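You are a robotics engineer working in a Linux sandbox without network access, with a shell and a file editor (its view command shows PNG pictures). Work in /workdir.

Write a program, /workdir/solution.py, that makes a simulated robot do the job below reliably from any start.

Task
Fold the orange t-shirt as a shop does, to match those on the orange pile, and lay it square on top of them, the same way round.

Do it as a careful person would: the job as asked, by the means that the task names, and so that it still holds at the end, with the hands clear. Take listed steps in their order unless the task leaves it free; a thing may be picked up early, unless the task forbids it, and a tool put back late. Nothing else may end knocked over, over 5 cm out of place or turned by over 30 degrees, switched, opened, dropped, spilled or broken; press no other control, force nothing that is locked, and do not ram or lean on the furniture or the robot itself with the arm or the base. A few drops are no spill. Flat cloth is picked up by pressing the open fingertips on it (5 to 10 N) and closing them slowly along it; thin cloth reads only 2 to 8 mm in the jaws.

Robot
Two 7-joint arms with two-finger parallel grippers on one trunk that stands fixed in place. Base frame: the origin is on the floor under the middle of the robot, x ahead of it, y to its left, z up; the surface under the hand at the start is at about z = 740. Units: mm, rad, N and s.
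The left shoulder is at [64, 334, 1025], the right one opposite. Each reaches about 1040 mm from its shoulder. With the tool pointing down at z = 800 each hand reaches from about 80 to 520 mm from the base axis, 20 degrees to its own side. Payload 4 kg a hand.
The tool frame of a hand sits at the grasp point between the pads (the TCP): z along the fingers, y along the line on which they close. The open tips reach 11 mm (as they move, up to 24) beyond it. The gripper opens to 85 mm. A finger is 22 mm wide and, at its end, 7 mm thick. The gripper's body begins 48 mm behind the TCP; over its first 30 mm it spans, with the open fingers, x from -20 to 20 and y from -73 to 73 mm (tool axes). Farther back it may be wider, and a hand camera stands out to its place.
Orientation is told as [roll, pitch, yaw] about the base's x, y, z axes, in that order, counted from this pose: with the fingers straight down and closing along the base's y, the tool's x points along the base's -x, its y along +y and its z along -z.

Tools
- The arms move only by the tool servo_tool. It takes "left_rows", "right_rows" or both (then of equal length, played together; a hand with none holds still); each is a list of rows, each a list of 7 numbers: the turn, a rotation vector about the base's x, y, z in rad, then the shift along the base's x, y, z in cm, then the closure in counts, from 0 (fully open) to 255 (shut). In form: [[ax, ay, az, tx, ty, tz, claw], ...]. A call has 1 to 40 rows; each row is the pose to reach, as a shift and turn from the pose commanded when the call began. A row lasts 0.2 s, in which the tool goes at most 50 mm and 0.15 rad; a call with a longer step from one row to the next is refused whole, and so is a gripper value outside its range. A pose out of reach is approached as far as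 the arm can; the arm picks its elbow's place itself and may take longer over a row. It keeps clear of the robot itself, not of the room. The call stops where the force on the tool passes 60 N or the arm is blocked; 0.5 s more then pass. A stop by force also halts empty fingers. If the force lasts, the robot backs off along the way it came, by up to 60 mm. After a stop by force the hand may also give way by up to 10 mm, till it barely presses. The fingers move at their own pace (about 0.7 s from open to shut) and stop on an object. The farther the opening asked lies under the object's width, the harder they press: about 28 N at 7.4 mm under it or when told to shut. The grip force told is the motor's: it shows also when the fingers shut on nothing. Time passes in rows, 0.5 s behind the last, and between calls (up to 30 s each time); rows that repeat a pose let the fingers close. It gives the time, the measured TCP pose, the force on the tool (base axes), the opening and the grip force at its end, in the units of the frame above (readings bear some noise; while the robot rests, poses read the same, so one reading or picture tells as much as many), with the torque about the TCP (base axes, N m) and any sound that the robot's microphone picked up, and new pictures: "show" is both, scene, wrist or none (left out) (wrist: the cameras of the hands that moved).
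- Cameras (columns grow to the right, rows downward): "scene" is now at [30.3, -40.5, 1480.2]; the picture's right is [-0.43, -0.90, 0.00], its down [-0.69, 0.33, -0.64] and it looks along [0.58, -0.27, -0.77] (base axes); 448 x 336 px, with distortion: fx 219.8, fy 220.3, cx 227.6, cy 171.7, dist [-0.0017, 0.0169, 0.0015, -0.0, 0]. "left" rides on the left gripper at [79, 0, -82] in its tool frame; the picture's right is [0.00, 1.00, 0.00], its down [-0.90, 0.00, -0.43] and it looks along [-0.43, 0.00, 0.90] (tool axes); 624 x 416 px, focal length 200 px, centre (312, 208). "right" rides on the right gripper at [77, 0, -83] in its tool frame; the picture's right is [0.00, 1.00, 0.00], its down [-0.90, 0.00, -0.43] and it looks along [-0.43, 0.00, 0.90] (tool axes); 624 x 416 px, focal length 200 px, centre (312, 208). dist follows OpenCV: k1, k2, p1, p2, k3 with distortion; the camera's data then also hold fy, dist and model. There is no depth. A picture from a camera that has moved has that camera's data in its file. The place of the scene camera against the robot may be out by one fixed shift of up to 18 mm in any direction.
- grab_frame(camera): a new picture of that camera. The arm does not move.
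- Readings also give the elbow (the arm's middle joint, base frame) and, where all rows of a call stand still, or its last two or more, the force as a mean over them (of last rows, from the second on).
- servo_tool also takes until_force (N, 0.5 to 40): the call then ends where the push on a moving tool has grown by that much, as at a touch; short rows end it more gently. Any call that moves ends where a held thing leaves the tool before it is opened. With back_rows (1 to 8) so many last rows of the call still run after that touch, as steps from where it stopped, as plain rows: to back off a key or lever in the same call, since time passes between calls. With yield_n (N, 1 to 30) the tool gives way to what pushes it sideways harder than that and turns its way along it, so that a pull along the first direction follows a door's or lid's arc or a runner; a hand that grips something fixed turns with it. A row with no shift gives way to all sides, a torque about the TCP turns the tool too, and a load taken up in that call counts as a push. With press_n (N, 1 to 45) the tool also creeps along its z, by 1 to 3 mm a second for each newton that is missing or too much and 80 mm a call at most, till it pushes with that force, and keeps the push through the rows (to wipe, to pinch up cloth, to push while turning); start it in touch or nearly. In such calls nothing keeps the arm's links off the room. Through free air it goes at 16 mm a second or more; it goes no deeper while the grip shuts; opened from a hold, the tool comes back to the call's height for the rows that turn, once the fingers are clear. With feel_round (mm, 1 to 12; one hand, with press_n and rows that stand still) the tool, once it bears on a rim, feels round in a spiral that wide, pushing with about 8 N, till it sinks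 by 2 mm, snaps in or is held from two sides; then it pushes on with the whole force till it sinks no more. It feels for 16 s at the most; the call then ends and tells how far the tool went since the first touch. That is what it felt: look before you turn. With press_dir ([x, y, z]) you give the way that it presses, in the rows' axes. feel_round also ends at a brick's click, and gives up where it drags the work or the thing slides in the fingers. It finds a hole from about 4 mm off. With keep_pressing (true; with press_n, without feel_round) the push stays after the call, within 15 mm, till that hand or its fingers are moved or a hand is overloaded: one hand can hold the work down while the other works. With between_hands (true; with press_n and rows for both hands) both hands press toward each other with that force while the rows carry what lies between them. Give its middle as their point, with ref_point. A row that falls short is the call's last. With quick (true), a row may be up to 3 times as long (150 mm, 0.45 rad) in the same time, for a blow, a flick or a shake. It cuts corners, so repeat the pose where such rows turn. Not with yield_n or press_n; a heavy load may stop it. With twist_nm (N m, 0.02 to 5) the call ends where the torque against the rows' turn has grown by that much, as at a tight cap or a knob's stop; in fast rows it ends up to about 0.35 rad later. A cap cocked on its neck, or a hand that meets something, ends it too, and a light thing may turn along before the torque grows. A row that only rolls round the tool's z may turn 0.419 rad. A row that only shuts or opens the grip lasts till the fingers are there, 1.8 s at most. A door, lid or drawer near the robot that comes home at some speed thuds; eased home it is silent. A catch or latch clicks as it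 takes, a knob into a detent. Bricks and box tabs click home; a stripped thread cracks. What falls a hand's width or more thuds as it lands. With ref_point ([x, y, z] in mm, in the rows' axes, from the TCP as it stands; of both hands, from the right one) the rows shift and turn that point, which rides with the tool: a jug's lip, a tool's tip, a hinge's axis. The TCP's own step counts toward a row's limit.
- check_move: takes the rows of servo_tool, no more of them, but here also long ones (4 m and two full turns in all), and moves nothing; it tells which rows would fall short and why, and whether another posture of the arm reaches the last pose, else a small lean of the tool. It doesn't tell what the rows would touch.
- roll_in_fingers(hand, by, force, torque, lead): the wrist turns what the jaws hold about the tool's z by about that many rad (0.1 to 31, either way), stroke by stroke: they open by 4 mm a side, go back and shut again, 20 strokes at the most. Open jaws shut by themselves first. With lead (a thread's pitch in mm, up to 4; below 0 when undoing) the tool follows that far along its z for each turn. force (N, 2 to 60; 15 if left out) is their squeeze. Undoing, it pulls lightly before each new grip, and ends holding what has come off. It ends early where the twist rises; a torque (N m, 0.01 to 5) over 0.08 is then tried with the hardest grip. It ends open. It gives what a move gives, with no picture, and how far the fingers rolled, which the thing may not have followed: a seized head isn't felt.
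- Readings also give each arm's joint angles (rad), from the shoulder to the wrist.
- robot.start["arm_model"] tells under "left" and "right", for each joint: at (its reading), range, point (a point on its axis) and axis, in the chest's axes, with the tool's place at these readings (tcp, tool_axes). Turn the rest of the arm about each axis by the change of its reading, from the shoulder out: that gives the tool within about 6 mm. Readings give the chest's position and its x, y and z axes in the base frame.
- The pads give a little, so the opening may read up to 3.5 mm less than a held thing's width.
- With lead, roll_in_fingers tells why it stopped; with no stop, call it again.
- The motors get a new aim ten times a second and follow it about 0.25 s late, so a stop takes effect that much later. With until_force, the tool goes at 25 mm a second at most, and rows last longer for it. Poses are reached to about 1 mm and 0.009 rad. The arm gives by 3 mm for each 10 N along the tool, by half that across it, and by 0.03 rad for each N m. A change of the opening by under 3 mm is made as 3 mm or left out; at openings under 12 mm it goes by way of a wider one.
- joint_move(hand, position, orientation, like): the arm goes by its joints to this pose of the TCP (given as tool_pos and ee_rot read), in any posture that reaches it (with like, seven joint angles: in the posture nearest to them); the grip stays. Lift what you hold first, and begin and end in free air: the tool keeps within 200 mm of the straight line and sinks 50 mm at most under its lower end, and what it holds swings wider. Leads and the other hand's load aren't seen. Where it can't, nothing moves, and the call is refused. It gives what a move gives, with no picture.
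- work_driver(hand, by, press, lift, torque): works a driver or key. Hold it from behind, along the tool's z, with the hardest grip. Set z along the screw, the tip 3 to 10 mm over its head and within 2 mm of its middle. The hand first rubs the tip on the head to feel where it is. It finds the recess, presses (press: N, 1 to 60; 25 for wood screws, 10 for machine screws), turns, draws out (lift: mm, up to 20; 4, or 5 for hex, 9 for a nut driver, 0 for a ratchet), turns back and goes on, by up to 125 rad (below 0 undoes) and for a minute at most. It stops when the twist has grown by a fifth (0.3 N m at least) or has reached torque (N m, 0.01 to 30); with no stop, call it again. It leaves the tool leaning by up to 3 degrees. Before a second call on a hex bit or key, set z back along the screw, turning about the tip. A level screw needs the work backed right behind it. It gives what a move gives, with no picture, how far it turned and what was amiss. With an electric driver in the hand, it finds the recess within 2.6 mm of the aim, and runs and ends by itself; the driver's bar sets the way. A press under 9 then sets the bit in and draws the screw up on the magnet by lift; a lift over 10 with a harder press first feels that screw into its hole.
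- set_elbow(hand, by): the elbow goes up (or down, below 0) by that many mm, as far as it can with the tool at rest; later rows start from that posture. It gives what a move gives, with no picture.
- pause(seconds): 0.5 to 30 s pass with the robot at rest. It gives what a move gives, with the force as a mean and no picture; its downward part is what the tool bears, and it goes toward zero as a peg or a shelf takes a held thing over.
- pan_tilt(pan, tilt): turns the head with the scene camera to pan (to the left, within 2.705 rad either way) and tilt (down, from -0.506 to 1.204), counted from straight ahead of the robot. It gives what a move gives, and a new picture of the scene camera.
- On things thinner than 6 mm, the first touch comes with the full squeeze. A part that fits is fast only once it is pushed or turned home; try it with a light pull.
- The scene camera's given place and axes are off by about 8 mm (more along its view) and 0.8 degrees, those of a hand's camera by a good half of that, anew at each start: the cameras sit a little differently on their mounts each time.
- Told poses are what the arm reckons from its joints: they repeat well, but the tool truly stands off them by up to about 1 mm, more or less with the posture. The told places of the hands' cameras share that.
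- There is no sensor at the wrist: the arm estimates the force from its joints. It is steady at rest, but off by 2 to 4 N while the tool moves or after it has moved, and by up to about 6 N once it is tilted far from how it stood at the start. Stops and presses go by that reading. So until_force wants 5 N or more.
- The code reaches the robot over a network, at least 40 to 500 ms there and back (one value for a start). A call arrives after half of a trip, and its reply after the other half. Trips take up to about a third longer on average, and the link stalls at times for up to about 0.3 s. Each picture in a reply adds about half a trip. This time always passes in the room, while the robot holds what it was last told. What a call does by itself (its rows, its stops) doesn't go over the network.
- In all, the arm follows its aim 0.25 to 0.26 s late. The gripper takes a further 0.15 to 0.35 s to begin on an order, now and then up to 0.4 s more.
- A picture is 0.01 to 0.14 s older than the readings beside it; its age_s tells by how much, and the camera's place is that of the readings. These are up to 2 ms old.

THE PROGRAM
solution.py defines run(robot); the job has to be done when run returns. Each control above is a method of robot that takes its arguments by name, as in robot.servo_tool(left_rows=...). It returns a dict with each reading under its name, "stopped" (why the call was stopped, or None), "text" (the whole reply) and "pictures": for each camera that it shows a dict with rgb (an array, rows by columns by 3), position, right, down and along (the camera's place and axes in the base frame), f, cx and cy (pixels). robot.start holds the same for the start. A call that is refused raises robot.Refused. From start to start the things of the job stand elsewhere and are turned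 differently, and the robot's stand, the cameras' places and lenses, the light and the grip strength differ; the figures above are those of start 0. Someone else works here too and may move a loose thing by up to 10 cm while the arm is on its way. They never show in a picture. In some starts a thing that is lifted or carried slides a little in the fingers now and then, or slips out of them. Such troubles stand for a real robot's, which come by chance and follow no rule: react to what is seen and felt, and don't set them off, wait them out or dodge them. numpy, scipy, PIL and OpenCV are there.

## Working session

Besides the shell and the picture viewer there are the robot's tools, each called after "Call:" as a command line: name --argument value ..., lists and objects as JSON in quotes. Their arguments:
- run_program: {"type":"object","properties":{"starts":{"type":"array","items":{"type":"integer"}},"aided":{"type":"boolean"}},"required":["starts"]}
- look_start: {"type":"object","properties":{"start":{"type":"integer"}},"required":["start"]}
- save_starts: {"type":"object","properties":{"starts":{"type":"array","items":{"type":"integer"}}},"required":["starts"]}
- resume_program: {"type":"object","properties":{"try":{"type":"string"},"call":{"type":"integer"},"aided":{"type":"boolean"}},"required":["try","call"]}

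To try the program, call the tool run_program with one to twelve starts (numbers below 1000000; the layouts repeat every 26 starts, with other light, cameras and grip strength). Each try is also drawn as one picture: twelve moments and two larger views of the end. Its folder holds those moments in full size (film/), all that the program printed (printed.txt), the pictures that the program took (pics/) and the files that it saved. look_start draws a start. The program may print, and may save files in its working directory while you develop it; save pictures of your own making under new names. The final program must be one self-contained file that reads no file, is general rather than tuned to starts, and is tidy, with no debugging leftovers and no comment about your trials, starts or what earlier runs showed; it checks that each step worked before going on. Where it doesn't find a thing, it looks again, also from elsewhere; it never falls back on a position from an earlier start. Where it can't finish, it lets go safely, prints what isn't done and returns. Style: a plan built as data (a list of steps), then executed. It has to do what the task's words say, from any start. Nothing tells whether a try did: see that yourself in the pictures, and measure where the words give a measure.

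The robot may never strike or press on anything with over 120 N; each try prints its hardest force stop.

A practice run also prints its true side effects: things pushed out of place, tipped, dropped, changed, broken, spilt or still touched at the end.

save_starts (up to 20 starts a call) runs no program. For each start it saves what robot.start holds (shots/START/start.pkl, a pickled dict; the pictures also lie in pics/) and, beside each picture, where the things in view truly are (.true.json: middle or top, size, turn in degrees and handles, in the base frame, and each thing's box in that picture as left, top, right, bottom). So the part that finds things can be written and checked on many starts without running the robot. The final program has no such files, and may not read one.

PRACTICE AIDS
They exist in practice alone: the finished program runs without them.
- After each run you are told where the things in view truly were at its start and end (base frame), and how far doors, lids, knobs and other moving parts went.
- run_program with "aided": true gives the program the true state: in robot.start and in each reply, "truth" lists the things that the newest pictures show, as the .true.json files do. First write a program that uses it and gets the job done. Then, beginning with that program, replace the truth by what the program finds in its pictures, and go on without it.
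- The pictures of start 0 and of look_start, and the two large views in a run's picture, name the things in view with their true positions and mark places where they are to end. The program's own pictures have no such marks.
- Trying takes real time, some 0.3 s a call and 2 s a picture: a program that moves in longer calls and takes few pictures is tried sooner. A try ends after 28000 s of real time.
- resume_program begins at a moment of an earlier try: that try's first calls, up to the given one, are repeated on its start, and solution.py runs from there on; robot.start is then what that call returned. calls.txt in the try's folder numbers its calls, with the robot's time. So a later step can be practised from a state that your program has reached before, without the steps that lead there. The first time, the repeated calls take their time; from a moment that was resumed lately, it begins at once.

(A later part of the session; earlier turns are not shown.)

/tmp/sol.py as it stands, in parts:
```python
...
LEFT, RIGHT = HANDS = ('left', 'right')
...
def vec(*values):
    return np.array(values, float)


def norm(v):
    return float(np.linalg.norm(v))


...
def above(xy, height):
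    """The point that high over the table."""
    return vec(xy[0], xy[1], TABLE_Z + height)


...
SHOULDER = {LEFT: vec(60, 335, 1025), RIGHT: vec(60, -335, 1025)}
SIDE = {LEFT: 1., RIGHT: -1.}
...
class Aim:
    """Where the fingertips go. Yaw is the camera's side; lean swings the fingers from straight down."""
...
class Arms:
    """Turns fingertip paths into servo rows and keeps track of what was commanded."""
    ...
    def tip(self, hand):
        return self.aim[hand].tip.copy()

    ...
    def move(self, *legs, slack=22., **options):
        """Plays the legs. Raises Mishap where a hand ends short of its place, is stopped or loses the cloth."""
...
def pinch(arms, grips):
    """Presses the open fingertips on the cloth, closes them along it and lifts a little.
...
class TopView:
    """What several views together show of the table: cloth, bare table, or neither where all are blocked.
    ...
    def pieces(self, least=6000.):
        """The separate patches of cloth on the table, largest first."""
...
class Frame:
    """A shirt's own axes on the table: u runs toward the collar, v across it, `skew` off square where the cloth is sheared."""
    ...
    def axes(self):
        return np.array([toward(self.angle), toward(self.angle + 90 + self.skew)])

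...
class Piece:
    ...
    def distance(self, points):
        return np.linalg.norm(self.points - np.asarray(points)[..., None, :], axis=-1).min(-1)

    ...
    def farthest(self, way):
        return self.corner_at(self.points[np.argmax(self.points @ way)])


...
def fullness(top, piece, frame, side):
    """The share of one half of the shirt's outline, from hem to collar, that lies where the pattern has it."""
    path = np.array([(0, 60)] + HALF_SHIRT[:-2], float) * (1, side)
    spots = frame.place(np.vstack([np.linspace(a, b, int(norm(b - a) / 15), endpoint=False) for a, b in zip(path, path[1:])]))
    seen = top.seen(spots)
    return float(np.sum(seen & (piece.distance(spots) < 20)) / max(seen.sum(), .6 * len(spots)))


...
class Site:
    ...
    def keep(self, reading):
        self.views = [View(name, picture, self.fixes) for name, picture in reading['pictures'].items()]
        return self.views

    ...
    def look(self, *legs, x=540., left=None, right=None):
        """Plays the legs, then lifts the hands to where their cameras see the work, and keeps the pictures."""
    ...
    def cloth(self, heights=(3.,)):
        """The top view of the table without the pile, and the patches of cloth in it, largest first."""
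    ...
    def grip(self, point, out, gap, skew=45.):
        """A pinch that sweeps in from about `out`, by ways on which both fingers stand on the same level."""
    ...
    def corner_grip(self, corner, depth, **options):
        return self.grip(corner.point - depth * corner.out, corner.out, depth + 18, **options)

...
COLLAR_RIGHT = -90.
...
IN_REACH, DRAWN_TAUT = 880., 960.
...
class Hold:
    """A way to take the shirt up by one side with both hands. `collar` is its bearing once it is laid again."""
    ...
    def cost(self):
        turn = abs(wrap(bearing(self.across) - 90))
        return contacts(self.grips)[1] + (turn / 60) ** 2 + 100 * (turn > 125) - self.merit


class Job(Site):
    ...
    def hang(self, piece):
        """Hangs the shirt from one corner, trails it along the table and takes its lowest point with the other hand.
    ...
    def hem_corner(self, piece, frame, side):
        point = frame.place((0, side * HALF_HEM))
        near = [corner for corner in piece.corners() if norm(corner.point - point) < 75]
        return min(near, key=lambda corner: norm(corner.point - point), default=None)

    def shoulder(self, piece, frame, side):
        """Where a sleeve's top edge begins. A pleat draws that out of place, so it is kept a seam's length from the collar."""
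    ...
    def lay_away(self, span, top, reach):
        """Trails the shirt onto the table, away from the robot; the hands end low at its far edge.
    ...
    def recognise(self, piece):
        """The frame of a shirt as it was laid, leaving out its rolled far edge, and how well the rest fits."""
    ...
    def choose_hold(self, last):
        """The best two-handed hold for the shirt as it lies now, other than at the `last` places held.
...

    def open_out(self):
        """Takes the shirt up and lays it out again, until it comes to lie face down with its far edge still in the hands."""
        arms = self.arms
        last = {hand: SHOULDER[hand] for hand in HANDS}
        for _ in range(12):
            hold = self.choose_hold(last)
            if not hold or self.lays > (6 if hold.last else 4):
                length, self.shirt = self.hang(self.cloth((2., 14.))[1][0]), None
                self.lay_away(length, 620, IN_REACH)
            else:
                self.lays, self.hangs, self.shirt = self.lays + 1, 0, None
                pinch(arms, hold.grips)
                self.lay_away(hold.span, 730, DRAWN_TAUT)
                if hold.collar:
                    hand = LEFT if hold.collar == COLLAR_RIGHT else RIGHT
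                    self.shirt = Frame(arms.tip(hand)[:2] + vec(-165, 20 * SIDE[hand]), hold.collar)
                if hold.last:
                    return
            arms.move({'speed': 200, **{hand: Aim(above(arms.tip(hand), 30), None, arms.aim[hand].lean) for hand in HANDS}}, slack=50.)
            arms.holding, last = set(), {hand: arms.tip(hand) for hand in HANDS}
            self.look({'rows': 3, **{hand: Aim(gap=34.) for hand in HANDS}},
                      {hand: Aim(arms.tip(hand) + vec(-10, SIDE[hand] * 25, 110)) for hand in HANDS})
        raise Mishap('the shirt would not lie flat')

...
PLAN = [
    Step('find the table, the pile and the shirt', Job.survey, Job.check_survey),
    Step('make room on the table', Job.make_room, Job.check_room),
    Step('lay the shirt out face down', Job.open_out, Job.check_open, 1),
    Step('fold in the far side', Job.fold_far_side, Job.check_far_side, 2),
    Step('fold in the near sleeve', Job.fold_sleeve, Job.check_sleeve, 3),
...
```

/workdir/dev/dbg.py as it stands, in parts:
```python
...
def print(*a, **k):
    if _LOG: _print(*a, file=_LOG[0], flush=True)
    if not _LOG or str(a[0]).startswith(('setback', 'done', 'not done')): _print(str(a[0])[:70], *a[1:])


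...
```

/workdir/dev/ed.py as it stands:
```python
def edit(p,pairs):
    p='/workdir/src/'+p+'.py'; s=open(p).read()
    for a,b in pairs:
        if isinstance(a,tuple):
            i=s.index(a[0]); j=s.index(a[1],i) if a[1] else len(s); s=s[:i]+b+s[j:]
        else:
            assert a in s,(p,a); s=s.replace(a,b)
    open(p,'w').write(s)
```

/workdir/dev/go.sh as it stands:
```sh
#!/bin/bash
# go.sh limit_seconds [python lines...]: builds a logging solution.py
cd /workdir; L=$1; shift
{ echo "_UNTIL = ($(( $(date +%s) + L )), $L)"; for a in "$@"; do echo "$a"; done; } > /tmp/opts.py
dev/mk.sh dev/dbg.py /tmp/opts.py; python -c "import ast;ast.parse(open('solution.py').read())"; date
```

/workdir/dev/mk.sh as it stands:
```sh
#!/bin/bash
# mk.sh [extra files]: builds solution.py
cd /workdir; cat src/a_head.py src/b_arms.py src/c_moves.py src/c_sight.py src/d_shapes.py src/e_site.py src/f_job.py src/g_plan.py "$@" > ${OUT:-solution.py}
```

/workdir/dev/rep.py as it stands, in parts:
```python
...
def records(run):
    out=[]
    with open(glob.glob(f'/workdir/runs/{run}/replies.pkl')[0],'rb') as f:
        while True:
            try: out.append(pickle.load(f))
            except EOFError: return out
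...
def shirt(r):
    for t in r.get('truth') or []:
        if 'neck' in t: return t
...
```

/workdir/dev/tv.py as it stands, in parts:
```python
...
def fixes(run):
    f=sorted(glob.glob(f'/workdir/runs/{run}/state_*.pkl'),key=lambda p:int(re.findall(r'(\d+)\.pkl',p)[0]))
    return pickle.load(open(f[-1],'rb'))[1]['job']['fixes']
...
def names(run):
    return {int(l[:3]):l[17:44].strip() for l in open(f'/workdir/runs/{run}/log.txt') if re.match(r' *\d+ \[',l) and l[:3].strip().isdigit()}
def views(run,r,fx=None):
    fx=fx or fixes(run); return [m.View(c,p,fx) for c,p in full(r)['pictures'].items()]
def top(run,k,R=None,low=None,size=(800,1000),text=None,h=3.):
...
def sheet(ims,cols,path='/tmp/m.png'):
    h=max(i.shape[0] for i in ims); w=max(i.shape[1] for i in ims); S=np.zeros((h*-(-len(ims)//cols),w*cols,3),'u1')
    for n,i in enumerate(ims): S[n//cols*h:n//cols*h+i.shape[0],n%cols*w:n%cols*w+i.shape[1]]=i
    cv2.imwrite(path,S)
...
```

```bash
cd /workdir; python - <<'EOF'
import sys; sys.path.insert(0,'dev')
from ed import edit
edit('f_job',[("far = min(reach + shift, self.high[0] - 15)","far = min(reach + shift, self.high[0] - 55)")])
EOF
cat > /tmp/force.py <<'EOF'
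_VAR = [((29,12),22.,50.),((22,22),45.,50.),((14,30),90.,48.),((30,1),0.,48.),((14,16),90.,40.)]
def _open(job):
    arms = job.arms
    last = {hand: SHOULDER[hand] for hand in HANDS}
    n = int(job.robot.start['pictures']['scene']['rgb'].sum()) % 5; step = 1 + int(job.robot.start['pictures']['left']['rgb'].sum()) % 4
    for k in range(12):
        hold = job.choose_hold(last) if k < 2 else None
        if k >= 2:
            top, (piece, *_) = job.cloth()
            frame, score = job.recognise(piece)
            hem = job.hem_corner(piece, frame, -1) or piece.farthest(vec(-1, 1))
            n = (n + step) % 5; (du, dv), ang, gap = _VAR[n]
            out = -(math.cos(math.radians(ang)) * frame.axes[0] + math.sin(math.radians(ang)) * frame.axes[1])
            hold = Hold({LEFT: job.grip(hem.point + vec(du, dv) @ frame.axes, out, gap, skew=0.), RIGHT: job.corner_grip(job.shoulder(piece, frame, -1), 28.)}, COLLAR_RIGHT, 0., True)
            print('      VARIANT', n, 'cost %.1f full %.2f' % (hold.cost(), fullness(top, piece, frame, -1)))
        if not hold:
            length, job.shirt = job.hang(job.cloth((2., 14.))[1][0]), None
            job.lay_away(length, 620, IN_REACH)
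        else:
            pinch(arms, hold.grips)
            job.lay_away(hold.span, 730, DRAWN_TAUT if k < 2 else 925.)
            job.shirt = Frame(arms.tip(LEFT)[:2] + vec(-165, 20), COLLAR_RIGHT)
        arms.move({'speed': 200, **{hand: Aim(above(arms.tip(hand), 30), None, arms.aim[hand].lean) for hand in HANDS}}, slack=50.)
        arms.holding, last = set(), {hand: arms.tip(hand) for hand in HANDS}
        job.look({'rows': 3, **{hand: Aim(gap=34.) for hand in HANDS}}, {hand: Aim(arms.tip(hand) + vec(-10, SIDE[hand] * 25, 110)) for hand in HANDS})
    raise _Done
_open.__code__ = _open.__code__.replace(co_name='open_out')
PLAN[2].do = _open
EOF
dev/go.sh 2600 "$(cat /tmp/force.py)"; sed -n 1,200p dev/mock.py | grep -n "argv\|sol.py\|module" | head
```

```text
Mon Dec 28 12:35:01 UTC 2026
29:        N,_=stack(); where='/'.join([x for x in N if x not in('stack','note','servo_tool','play','move','succeeds','execute','run','<module>','one','_play','joint_move','wrapped')][::-1])
116:    sp=importlib.util.spec_from_file_location('sol',os.environ.get('SOL','/tmp/sol.py')); m=importlib.util.module_from_spec(sp); sys.modules['sol']=m; sp.loader.exec_module(m)
127:    for a in sys.argv[1:]: one(a)
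```

Call:
run_program --starts '[0,1,2,5,7,9,10,12,13,15,19,25]' --aided true

```text
start 0: the program ran to its end; ended at 236 s after 59 calls; force stops 0; side effects: cs tee is still touched; picture: runs/035_start0/film.png
truly, at the start (base frame, mm): orange t-shirt middle [545.0, -279.0, 781.0], its own corners (two of the hem, then the upper outer ends) [[420.0, -210.0, 742.0], [549.0, -261.0, 741.0], [445.0, -338.0, 743.0], [492.0, -188.0, 741.0]], the middle of its top edge [680.0, -315.0, 749.0], 13% lying open; folded orange t-shirt middle [466.0, -762.0, 769.0], turned -89.0 degrees
truly, at the end (base frame, mm): orange t-shirt middle [518.0, 43.0, 1254.0], its own corners (two of the hem, then the upper outer ends) [[547.0, 371.0, 1416.0], [563.0, 324.0, 1140.0], [563.0, -76.0, 941.0], [471.0, -164.0, 1351.0]], the middle of its top edge [569.0, -225.0, 1283.0], 16% lying open

start 1: the program ran to its end; ended at 235 s after 63 calls; force stops 0; side effects: cs tee is still touched; picture: runs/035_start1/film.png
truly, at the start (base frame, mm): orange t-shirt middle [539.0, -140.0, 781.0], its own corners (two of the hem, then the upper outer ends) [[408.0, -84.0, 742.0], [541.0, -122.0, 741.0], [446.0, -208.0, 743.0], [478.0, -55.0, 741.0]], the middle of its top edge [678.0, -162.0, 749.0], 13% lying open; folded orange t-shirt middle [466.0, -662.0, 769.0], turned -89.0 degrees; folded orange t-shirt middle [472.0, -658.0, 749.0], turned -91.0 degrees
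truly, at the end (base frame, mm): orange t-shirt middle [528.0, 64.0, 1240.0], its own corners (two of the hem, then the upper outer ends) [[534.0, 412.0, 1425.0], [524.0, 410.0, 1076.0], [584.0, -93.0, 944.0], [507.0, -141.0, 1401.0]], the middle of its top edge [532.0, -202.0, 1286.0], 15% lying open

start 2: the program ran to its end; ended at 237 s after 61 calls; force stops 0; side effects: cs tee is still touched; picture: runs/035_start2/film.png
truly, at the start (base frame, mm): orange t-shirt middle [518.0, -369.0, 781.0], its own corners (two of the hem, then the upper outer ends) [[411.0, -274.0, 742.0], [526.0, -352.0, 741.0], [408.0, -404.0, 743.0], [486.0, -268.0, 741.0]], the middle of its top edge [642.0, -433.0, 749.0], 13% lying open; folded orange t-shirt middle [516.0, -763.0, 769.0], turned -89.0 degrees; folded orange t-shirt middle [522.0, -758.0, 749.0], turned -91.0 degrees
truly, at the end (base frame, mm): orange t-shirt middle [738.0, 33.0, 761.0], its own corners (two of the hem, then the upper outer ends) [[926.0, 370.0, 846.0], [574.0, 387.0, 742.0], [490.0, -100.0, 741.0], [852.0, -179.0, 774.0]], the middle of its top edge [756.0, -258.0, 744.0], 77% lying open

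start 5: the program ran to its end; ended at 243 s after 60 calls; force stops 0; side effects: cs tee is still touched; picture: runs/035_start5/film.png
truly, at the start (base frame, mm): orange t-shirt middle [593.0, -156.0, 781.0], its own corners (two of the hem, then the upper outer ends) [[472.0, -80.0, 742.0], [597.0, -138.0, 741.0], [490.0, -209.0, 743.0], [545.0, -62.0, 741.0]], the middle of its top edge [726.0, -199.0, 749.0], 13% lying open; folded orange t-shirt middle [516.0, -663.0, 769.0], turned -89.0 degrees; folded orange t-shirt middle [522.0, -658.0, 749.0], turned -91.0 degrees
truly, at the end (base frame, mm): orange t-shirt middle [522.0, 77.0, 1240.0], its own corners (two of the hem, then the upper outer ends) [[529.0, 409.0, 1476.0], [512.0, 425.0, 1078.0], [560.0, -53.0, 930.0], [505.0, -128.0, 1353.0]], the middle of its top edge [579.0, -186.0, 1270.0], 14% lying open

start 7: the program ran to its end; ended at 240 s after 57 calls; force stops 0; side effects: cs tee is still touched; picture: runs/035_start7/film.png
truly, at the start (base frame, mm): orange t-shirt middle [449.0, 61.0, 781.0], its own corners (two of the hem, then the upper outer ends) [[309.0, 87.0, 742.0], [447.0, 79.0, 741.0], [374.0, -27.0, 743.0], [370.0, 130.0, 741.0]], the middle of its top edge [589.0, 70.0, 749.0], 13% lying open; folded orange t-shirt middle [466.0, -462.0, 769.0], turned -89.0 degrees; folded orange t-shirt middle [472.0, -458.0, 749.0], turned -91.0 degrees
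truly, at the end (base frame, mm): orange t-shirt middle [739.0, 64.0, 746.0], its own corners (two of the hem, then the upper outer ends) [[560.0, 403.0, 753.0], [941.0, 396.0, 752.0], [803.0, -119.0, 751.0], [471.0, -65.0, 741.0]], the middle of its top edge [764.0, -208.0, 742.0], 77% lying open; folded orange t-shirt middle [472.0, -458.0, 749.0], turned -91.0 degrees; folded orange t-shirt middle [466.0, -462.0, 769.0], turned -89.0 degrees

start 9: the program ran to its end; ended at 241 s after 60 calls; force stops 0; side effects: cs tee is still touched; picture: runs/035_start9/film.png
truly, at the start (base frame, mm): orange t-shirt middle [540.0, 31.0, 781.0], its own corners (two of the hem, then the upper outer ends) [[403.0, 73.0, 742.0], [540.0, 49.0, 741.0], [455.0, -47.0, 743.0], [469.0, 109.0, 741.0]], the middle of its top edge [680.0, 24.0, 749.0], 13% lying open; folded orange t-shirt middle [466.0, -462.0, 769.0], turned -89.0 degrees; folded orange t-shirt middle [472.0, -458.0, 749.0], turned -91.0 degrees
truly, at the end (base frame, mm): orange t-shirt middle [728.0, 67.0, 759.0], its own corners (two of the hem, then the upper outer ends) [[902.0, 413.0, 835.0], [552.0, 409.0, 742.0], [520.0, -87.0, 741.0], [836.0, -133.0, 778.0]], the middle of its top edge [759.0, -223.0, 750.0], 78% lying open

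start 10: the program ran to its end; ended at 242 s after 61 calls; force stops 0; side effects: cs tee is still touched; picture: runs/035_start10/film.png
truly, at the start (base frame, mm): orange t-shirt middle [553.0, -179.0, 781.0], its own corners (two of the hem, then the upper outer ends) [[413.0, -154.0, 742.0], [551.0, -161.0, 741.0], [478.0, -267.0, 743.0], [474.0, -110.0, 741.0]], the middle of its top edge [693.0, -169.0, 749.0], 13% lying open; folded orange t-shirt middle [466.0, -662.0, 769.0], turned -89.0 degrees; folded orange t-shirt middle [472.0, -658.0, 749.0], turned -91.0 degrees
truly, at the end (base frame, mm): orange t-shirt middle [740.0, 81.0, 760.0], its own corners (two of the hem, then the upper outer ends) [[929.0, 413.0, 842.0], [580.0, 418.0, 741.0], [473.0, -50.0, 741.0], [841.0, -128.0, 768.0]], the middle of its top edge [764.0, -207.0, 746.0], 76% lying open

start 12: the program ran to its end; ended at 234 s after 59 calls; force stops 0; side effects: cs tee is still touched; picture: runs/035_start12/film.png
truly, at the start (base frame, mm): orange t-shirt middle [648.0, -216.0, 781.0], its own corners (two of the hem, then the upper outer ends) [[515.0, -166.0, 742.0], [649.0, -197.0, 741.0], [559.0, -289.0, 743.0], [583.0, -134.0, 741.0]], the middle of its top edge [788.0, -231.0, 749.0], 13% lying open; folded orange t-shirt middle [566.0, -712.0, 769.0], turned -89.0 degrees; folded orange t-shirt middle [572.0, -708.0, 749.0], turned -91.0 degrees
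truly, at the end (base frame, mm): orange t-shirt middle [747.0, 76.0, 746.0], its own corners (two of the hem, then the upper outer ends) [[570.0, 424.0, 761.0], [935.0, 419.0, 756.0], [857.0, -130.0, 745.0], [544.0, -60.0, 741.0]], the middle of its top edge [740.0, -214.0, 742.0], 81% lying open

start 13: the program ran to its end; ended at 233 s after 61 calls; force stops 0; side effects: cs tee is still touched; picture: runs/035_start13/film.png
truly, at the start (base frame, mm): orange t-shirt middle [504.0, -94.0, 781.0], its own corners (two of the hem, then the upper outer ends) [[397.0, 1.0, 742.0], [512.0, -77.0, 741.0], [394.0, -130.0, 743.0], [472.0, 6.0, 741.0]], the middle of its top edge [629.0, -158.0, 749.0], 13% lying open; folded orange t-shirt middle [516.0, -513.0, 769.0], turned -89.0 degrees; folded orange t-shirt middle [522.0, -508.0, 749.0], turned -91.0 degrees
truly, at the end (base frame, mm): orange t-shirt middle [736.0, 70.0, 759.0], its own corners (two of the hem, then the upper outer ends) [[917.0, 413.0, 841.0], [545.0, 413.0, 742.0], [493.0, -83.0, 741.0], [813.0, -119.0, 776.0]], the middle of its top edge [785.0, -210.0, 749.0], 77% lying open

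start 15: the program ran to its end; ended at 235 s after 57 calls; force stops 0; side effects: cs tee is still touched; picture: runs/035_start15/film.png
truly, at the start (base frame, mm): orange t-shirt middle [600.0, -373.0, 781.0], its own corners (two of the hem, then the upper outer ends) [[476.0, -302.0, 742.0], [604.0, -355.0, 741.0], [500.0, -430.0, 743.0], [548.0, -282.0, 741.0]], the middle of its top edge [735.0, -411.0, 749.0], 13% lying open; folded orange t-shirt middle [516.0, -813.0, 769.0], turned -89.0 degrees; folded orange t-shirt middle [522.0, -808.0, 749.0], turned -91.0 degrees
truly, at the end (base frame, mm): orange t-shirt middle [522.0, -5.0, 1231.0], its own corners (two of the hem, then the upper outer ends) [[515.0, 288.0, 1383.0], [537.0, 293.0, 1103.0], [559.0, -121.0, 918.0], [492.0, -220.0, 1359.0]], the middle of its top edge [506.0, -277.0, 1254.0], 17% lying open

start 19: the program ran to its end; ended at 231 s after 57 calls; force stops 0; side effects: none; picture: runs/035_start19/film.png
truly, at the start (base frame, mm): orange t-shirt middle [553.0, 111.0, 781.0], its own corners (two of the hem, then the upper outer ends) [[424.0, 173.0, 742.0], [556.0, 129.0, 741.0], [457.0, 47.0, 743.0], [495.0, 199.0, 741.0]], the middle of its top edge [691.0, 83.0, 749.0], 13% lying open; folded orange t-shirt middle [466.0, -362.0, 769.0], turned -89.0 degrees; folded orange t-shirt middle [472.0, -358.0, 749.0], turned -91.0 degrees
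truly, at the end (base frame, mm): orange t-shirt middle [745.0, 127.0, 746.0], its own corners (two of the hem, then the upper outer ends) [[533.0, 479.0, 742.0], [918.0, 492.0, 751.0], [869.0, -68.0, 746.0], [448.0, -46.0, 744.0]], the middle of its top edge [776.0, -165.0, 742.0], 83% lying open

start 25: the program ran to its end; ended at 241 s after 63 calls; force stops 0; side effects: cs tee is still touched; picture: runs/035_start25/film.png
truly, at the start (base frame, mm): orange t-shirt middle [653.0, -336.0, 781.0], its own corners (two of the hem, then the upper outer ends) [[546.0, -242.0, 742.0], [661.0, -320.0, 741.0], [543.0, -372.0, 743.0], [621.0, -236.0, 741.0]], the middle of its top edge [778.0, -401.0, 749.0], 13% lying open
truly, at the end (base frame, mm): orange t-shirt middle [527.0, 48.0, 1248.0], its own corners (two of the hem, then the upper outer ends) [[535.0, 382.0, 1457.0], [543.0, 374.0, 1111.0], [555.0, -90.0, 928.0], [490.0, -162.0, 1339.0]], the middle of its top edge [536.0, -229.0, 1274.0], 17% lying open
```

```bash
cd /workdir; cat > dev/tw3.py <<'EOF'
import sys; sys.path.insert(0,'/workdir/dev')
from tv import *
import json
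rows=[]
for run in sys.argv[1:]:
    R=records(run); N=names(run); fx=fixes(run); var={}; last=0; out=[]
    for l in open(f'/workdir/runs/{run}/log.txt'):
        if re.match(r' *\d+ \[',l): last=int(l[:3])
        elif 'VARIANT' in l: var[last]=(int(l.split()[1]),float(l.split()[-1]))
    prev=None; cur=None
    for k,_,_,r in R:
        n=N.get(k,''); T=shirt(r) if 'refused' not in r else None
        if not T or not r.get('pictures'): continue
        c=np.array(T['own_corners'])[:2]
        if n.endswith('lay_away'): w=np.linalg.norm(c[0]-c[1]); g=r['left_finger_gap']
        if n=='open_out/look':
            V=views(run,r,fx); P=m.TopView(V,(200,-700),(1250,1000)).pieces()
            P=min(P,key=lambda p:p.distance(c[:,:2]).sum()); near=c[c[:,0].argmin()]
            q=P.farthest(np.array([-1,.8])).point; d=near[:2]-q; d=np.hypot(*d)*(-1 if near[2]>745.5 and d[0]>14 else 1)
            full_=var.get(k,(0,0))[1]
            if cur is not None: rows.append((cur,prev,d,w,g,full_)); out.append('V%d g%.1f w%.0f >%.0f z%.0f f%.0f |'%(cur,g,w,d,near[2]-740,100*full_))
            elif k in var: out.append('%.0f z%.0f f%.0f|'%(d,near[2]-740,100*full_))
            prev=d; cur=var[k][0] if k in var else None
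    print(run[9:],' '.join(out),flush=True)
A=np.array(rows)
for v in range(5):
    B=A[A[:,0]==v]; print(v,len(B),'inc',np.round(B[:,2]-B[:,1]).astype(int).tolist(),'median %.0f'%np.median(B[:,2]-B[:,1]),'w+2d %.0f'%np.median(B[:,3]+2*B[:,2]),'full %.2f'%B[:,5].mean())
EOF
OMP_NUM_THREADS=1 python dev/tw3.py $(ls runs | grep ^035) | cut -c1-230
```

```text
0 4 z2 f100| V4 g2.8 w438 >3 z6 f84 | V2 g4.5 w404 >25 z2 f90 | V0 g2.4 w381 >34 z2 f100 | V3 g3.8 w347 >57 z2 f97 | V1 g3.5 w295 >73 z2 f90 |
1 5 z2 f99| V4 g2.5 w421 >24 z2 f84 | V3 g4.0 w391 >38 z2 f99 | V2 g2.5 w380 >47 z2 f74 | V1 g2.5 w357 >64 z2 f77 | V0 g2.8 w334 >55 z2 f75 |
10 26 z5 f100| V0 g3.2 w394 >-16 z10 f99 | V2 g3.7 w427 >17 z11 f100 | V4 g3.2 w381 >14 z2 f90 | V1 g2.3 w404 >30 z2 f86 | V3 g3.2 w346 >-45 z10 f94 |
12 2 z2 f100| V3 g1.6 w427 >15 z2 f99 | V1 g2.8 w418 >26 z2 f84 | V4 g2.8 w399 >36 z2 f91 | V2 g3.6 w400 >38 z2 f100 | V0 g3.6 w388 >48 z2 f75 |
13 25 z5 f90| V1 g3.1 w438 >5 z13 f96 | V3 g2.0 w411 >11 z2 f77 | V0 g2.7 w395 >25 z2 f83 | V2 g3.5 w412 >29 z2 f86 | V4 g2.3 w395 >37 z2 f83 |
15 1 z2 f58| V4 g3.1 w406 >14 z11 f99 | V1 g3.1 w349 >17 z2 f87 | V3 g1.7 w322 >66 z2 f74 | V0 g3.9 w286 >90 z2 f71 | V2 g2.5 w295 >79 z3 f78 |
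19 12 z5 f97| V1 g2.8 w420 >5 z10 f100 | V3 g3.1 w388 >8 z4 f100 | V0 g3.1 w406 >22 z2 f86 | V2 g2.8 w400 >26 z2 f97 | V4 g2.1 w397 >24 z2 f99 |
2 25 z5 f100| V0 g3.2 w392 >10 z9 f100 | V2 g3.2 w449 >2 z2 f86 | V4 g2.8 w433 >5 z3 f88 | V1 g2.4 w417 >27 z2 f0 | 34 z2 f87|
25 3 z2 f94| V3 g2.1 w424 >7 z10 f75 | V4 g2.1 w417 >22 z2 f87 | V0 g2.5 w383 >41 z4 f80 | V1 g4.8 w339 >61 z2 f86 | V2 g3.2 w338 >59 z5 f91 |
5 2 z2 f100| V1 g4.0 w421 >17 z2 f91 | V4 g2.9 w426 >27 z2 f77 | V2 g3.6 w404 >38 z2 f88 | V0 g2.9 w371 >51 z2 f78 | V3 g2.9 w370 >42 z2 f80 |
7 4 z14 f100| V3 g2.3 w410 >8 z7 f80 | V4 g2.9 w424 >24 z2 f100 | V0 g2.3 w368 >41 z2 f78 | V1 g2.9 w374 >37 z2 f91 | V2 g4.0 w376 >48 z2 f99 |
9 -16 z10 f100| V4 g2.4 w452 >4 z7 f94 | V0 g2.0 w423 >13 z2 f99 | V1 g2.4 w390 >34 z2 f97 | V2 g2.4 w387 >42 z2 f94 | V3 g3.6 w372 >51 z2 f94 |
0 12 inc [9, -9, -42, 10, 14, 24, 14, -15, 19, 14, 17, 9] median 12 w+2d 450 full 0.85
1 12 inc [16, 17, 17, 10, -20, 3, -7, 22, 19, 15, -4, 21] median 15 w+2d 456 full 0.82
2 12 inc [21, 9, 33, 2, 4, -10, 3, -9, -2, 11, 12, 8] median 6 w+2d 466 full 0.90
3 11 inc [24, 14, -75, 14, 6, 49, 4, 3, -10, 4, 9] median 6 w+2d 453 full 0.88
4 12 inc [-1, 19, -4, 10, 8, 13, -2, 4, 16, 10, 16, 20] median 10 w+2d 461 full 0.90
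```

```bash
cd /workdir; cat > /tmp/a.py <<'EOF'
import sys; sys.path.insert(0,'/workdir/dev')
from tv import *
rows=[]; ims=[]
for run in sorted(r for r in os.listdir('/workdir/runs') if r.startswith('035')):
    R=records(run); N=names(run); var={}; last=0
    for l in open(f'/workdir/runs/{run}/log.txt'):
        if re.match(r' *\d+ \[',l): last=int(l[:3])
        elif 'VARIANT' in l: var[last]=int(l.split()[1])
    cur=None; pw=None; prevv=None
    for k,_,_,r in R:
        n=N.get(k,'')
        if 'refused' in r or not n: continue
        A=m.Arms(type('R',(),{'start':r}))
        if n=='open_out/pinch' and r['left_finger_gap']<10: yaw=A.aim['left'].yaw; ryaw=A.aim['right'].yaw
        T=shirt(r)
        if not T or not r.get('pictures'): continue
        c=np.array(T['own_corners'])[:2]
        if n.endswith('lay_away'):
            w=np.linalg.norm(c[0]-c[1])
            if cur is not None: rows.append((cur,prevv if prevv is not None else -1,yaw,ryaw,w-pw))
            pw=w
        if n=='open_out/look':
            if cur==2: ims.append(top(run,k,R,text=f'{run[9:]}#{k} yaw {yaw:.0f}'))
            prevv=cur; cur=var.get(k)
A=np.array(rows)
for v in range(5): print(v,[(int(a[2]),int(a[4])) for a in A[A[:,0]==v] if a[1]>=0])
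print('right yaw',np.round(np.percentile(A[:,3],[0,25,50,75,100])))
sheet(ims,4)
EOF
OMP_NUM_THREADS=1 python /tmp/a.py
```

```text
0 [(20, -22), (24, -23), (19, 17), (23, -11), (20, -16), (23, -36), (19, 18), (21, -33), (23, -33), (22, -55), (20, -28)]
1 [(43, -52), (47, -22), (42, 22), (47, 15), (47, 0), (47, -23), (45, -9), (48, -57), (47, -15), (44, -44), (43, 5), (47, 16), (47, -49)]
2 [(91, -34), (89, -11), (88, 72), (88, 2), (88, -41), (89, 16), (89, 0), (89, -14), (86, 17), (-89, 9), (89, -5), (91, 56), (92, -1), (94, 1), (94, -23), (92, 1), (93, -3)]
3 [(-1, -34), (-3, -29), (-2, -57), (1, 7), (1, 5), (1, -40), (0, -26), (-3, -31), (0, 0), (1, -14)]
4 [(95, -46), (92, -19), (88, -17), (92, -3), (89, -16), (92, -7), (93, 21), (93, -16), (93, 41), (93, -28), (90, -8)]
right yaw [-56. -40. -37. -34. -22.]
```

View /tmp/m.png

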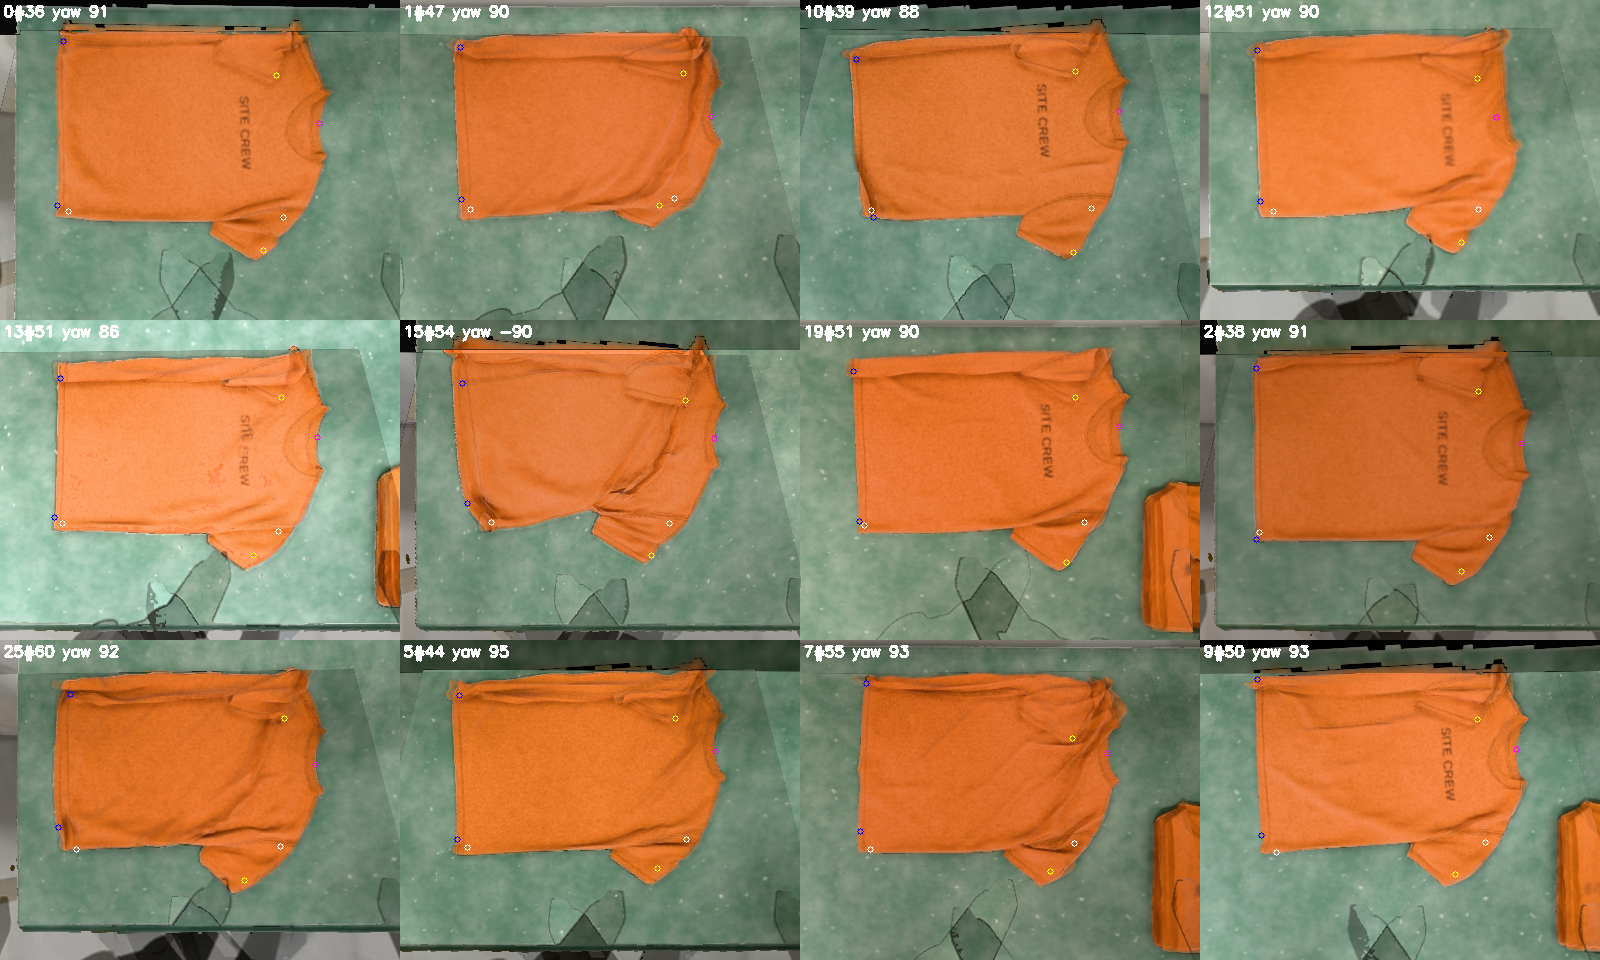

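```bash
cd /workdir; python - <<'EOF'
import sys; sys.path.insert(0,'/workdir/dev')
from tv import *
ims=[]
run='034_start108'; R=records(run); N=names(run)
ks=[k for k,n in N.items() if n in('make_room/look','open_out/look','let_go/look')]
for k in ks[:13]: ims.append(top(run,k,R,low=(150,-250)))
run='034_start124'; R=records(run); N=names(run)
for k in [k for k,n in N.items() if n in('make_room/look','open_out/look','let_go/look')][:5]: ims.append(top(run,k,R,low=(100,-800)))
run='034_start121'; R=records(run); N=names(run)
for k in [k for k,n in N.items() if n in('make_room/look','open_out/look','let_go/look')][:2]: ims.append(top(run,k,R,low=(150,-250)))
sheet(ims,5)
EOF
grep -B7 -m1 setback runs/034_start121/log.txt | grep -v " T " | cut -c1-150; grep -E "hang/pinch|setback" runs/034_start124/log.txt | head -16 | cut -c1-100;  grep -E "hang/pinch|setback|choose_hold" runs/034_start108/log.txt | head -26 | cut -c1-120
```

```text
      . find_pile True Fr(510,-224,-0.7)
      . fit (Fr(689,609,-49.7) 0.504) 
      . shows_print False 
      . fullness 0.386 
      . choose_hold Hold(collar -90.0 merit 0 last=False span 489 ['l[892, 756]', 'r[652, 398]']) 
 30 [ 810|102.0] open_out/pinch              l[866, 775, 799] F2 g50.4 r[615, 387, 794] F3 g46.4 STOP stopped in row 9 (left hand): the arm was blocke
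 31 [ 811|103.3] open_out/pinch              l[874, 780, 844] F2 g50.4 r[629, 398, 866] F1 g46.4  
setback: the right hand fell short of its place
  6 [  35| 28.8] hang/pinch                  r[327, -598, 841] F1 g46.2  
  7 [  53| 31.8] hang/pinch                  r[350, -593, 788] F1 g0.0  
  8 [  66| 33.2] hang/pinch                  r[333, -596, 839] F1 g58.1  
  9 [ 108| 36.3] hang/pinch                  r[362, -590, 788] F1 g0.0  
 10 [ 137| 37.8] hang/pinch                  r[340, -595, 836] F1 g72.8  
 11 [ 194| 40.8] hang/pinch                  r[376, -587, 788] F1 g0.0  
setback: the right hand got no cloth
 14 [ 273| 48.2] hang/pinch                  r[331, -601, 841] F2 g46.2  
 15 [ 328| 51.3] hang/pinch                  r[350, -586, 788] F1 g0.0  
 16 [ 361| 52.7] hang/pinch                  r[336, -597, 839] F1 g58.1  
 17 [ 434| 55.7] hang/pinch                  r[358, -577, 788] F1 g0.0  
 18 [ 469| 57.1] hang/pinch                  r[341, -592, 836] F1 g72.4  
 19 [ 554| 60.1] hang/pinch                  r[367, -568, 788] F1 g0.0  
setback: the right hand got no cloth
 23 [ 655| 71.4] hang/pinch                  l[320, -388, 843] F2 g46.2  
 24 [ 730| 75.1] hang/pinch                  l[342, -394, 790] F1 g2.4  
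      . choose_hold None 
 17 [  71| 52.4] hang/pinch                  l[380, 475, 842] F1 g46.4  
 18 [ 159| 56.2] hang/pinch                  l[403, 474, 788] F1 g1.6  
 19 [ 185| 57.7] hang/pinch                  l[386, 474, 840] F1 g57.9  
 20 [ 301| 61.2] hang/pinch                  l[416, 474, 788] F2 g3.5  
 26 [ 642| 76.8] hang/pinch                  r[559, 183, 844] F1 g46.4  
 27 [ 681| 79.8] hang/pinch                  r[558, 206, 788] F1 g3.2  
      . choose_hold Hold(collar -90.0 merit 6 last=False span 597 ['l[528, 592]', 'r[894, 139]']) 
      . choose_hold Hold(collar -90.0 merit 8 last=False span 555 ['l[505, 609]', 'r[805, 183]']) 
      . choose_hold Hold(collar 90.0 merit 0 last=False span 524 ['r[872, 159]', 'l[521, 460]']) 
      . choose_hold Hold(collar None merit 0 last=False span 441 ['l[574, 744]', 'r[448, 378]']) 
      . choose_hold None 
 73 [2432|236.6] hang/pinch                  l[874, 199, 845] F1 g46.4  
 74 [2472|240.4] hang/pinch                  l[871, 223, 790] F3 g0.0  
 75 [2481|241.8] hang/pinch                  l[873, 206, 841] F3 g57.9  
 76 [2520|245.0] hang/pinch                  l[870, 235, 789] F1 g1.6  
setback: the left hand has no cloth in it
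      . choose_hold None 
 85 [2691|265.1] hang/pinch                  l[406, 123, 840] F1 g46.4  
 86 [2737|268.6] hang/pinch                  l[413, 146, 787] F1 g1.9  
 90 [2893|280.9] hang/pinch                  r[472, 227, 844] F2 g46.4  
 92 [2954|285.8] hang/pinch                  r[474, 249, 789] F2 g4.0  
      . choose_hold Hold(collar None merit 0 last=False span 418 ['l[516, 616]', 'r[512, 250]']) 
      . choose_hold Hold(collar None merit 0 last=False span 455 ['l[415, 584]', 'r[445, 185]']) 
      . choose_hold Hold(collar 90.0 merit 8 last=False span 555 ['r[463, 206]', 'l[641, 689]']) 
      . choose_hold Hold(collar 90.0 merit 7 last=False span 547 ['r[500, 255]', 'l[687, 702]']) 
```

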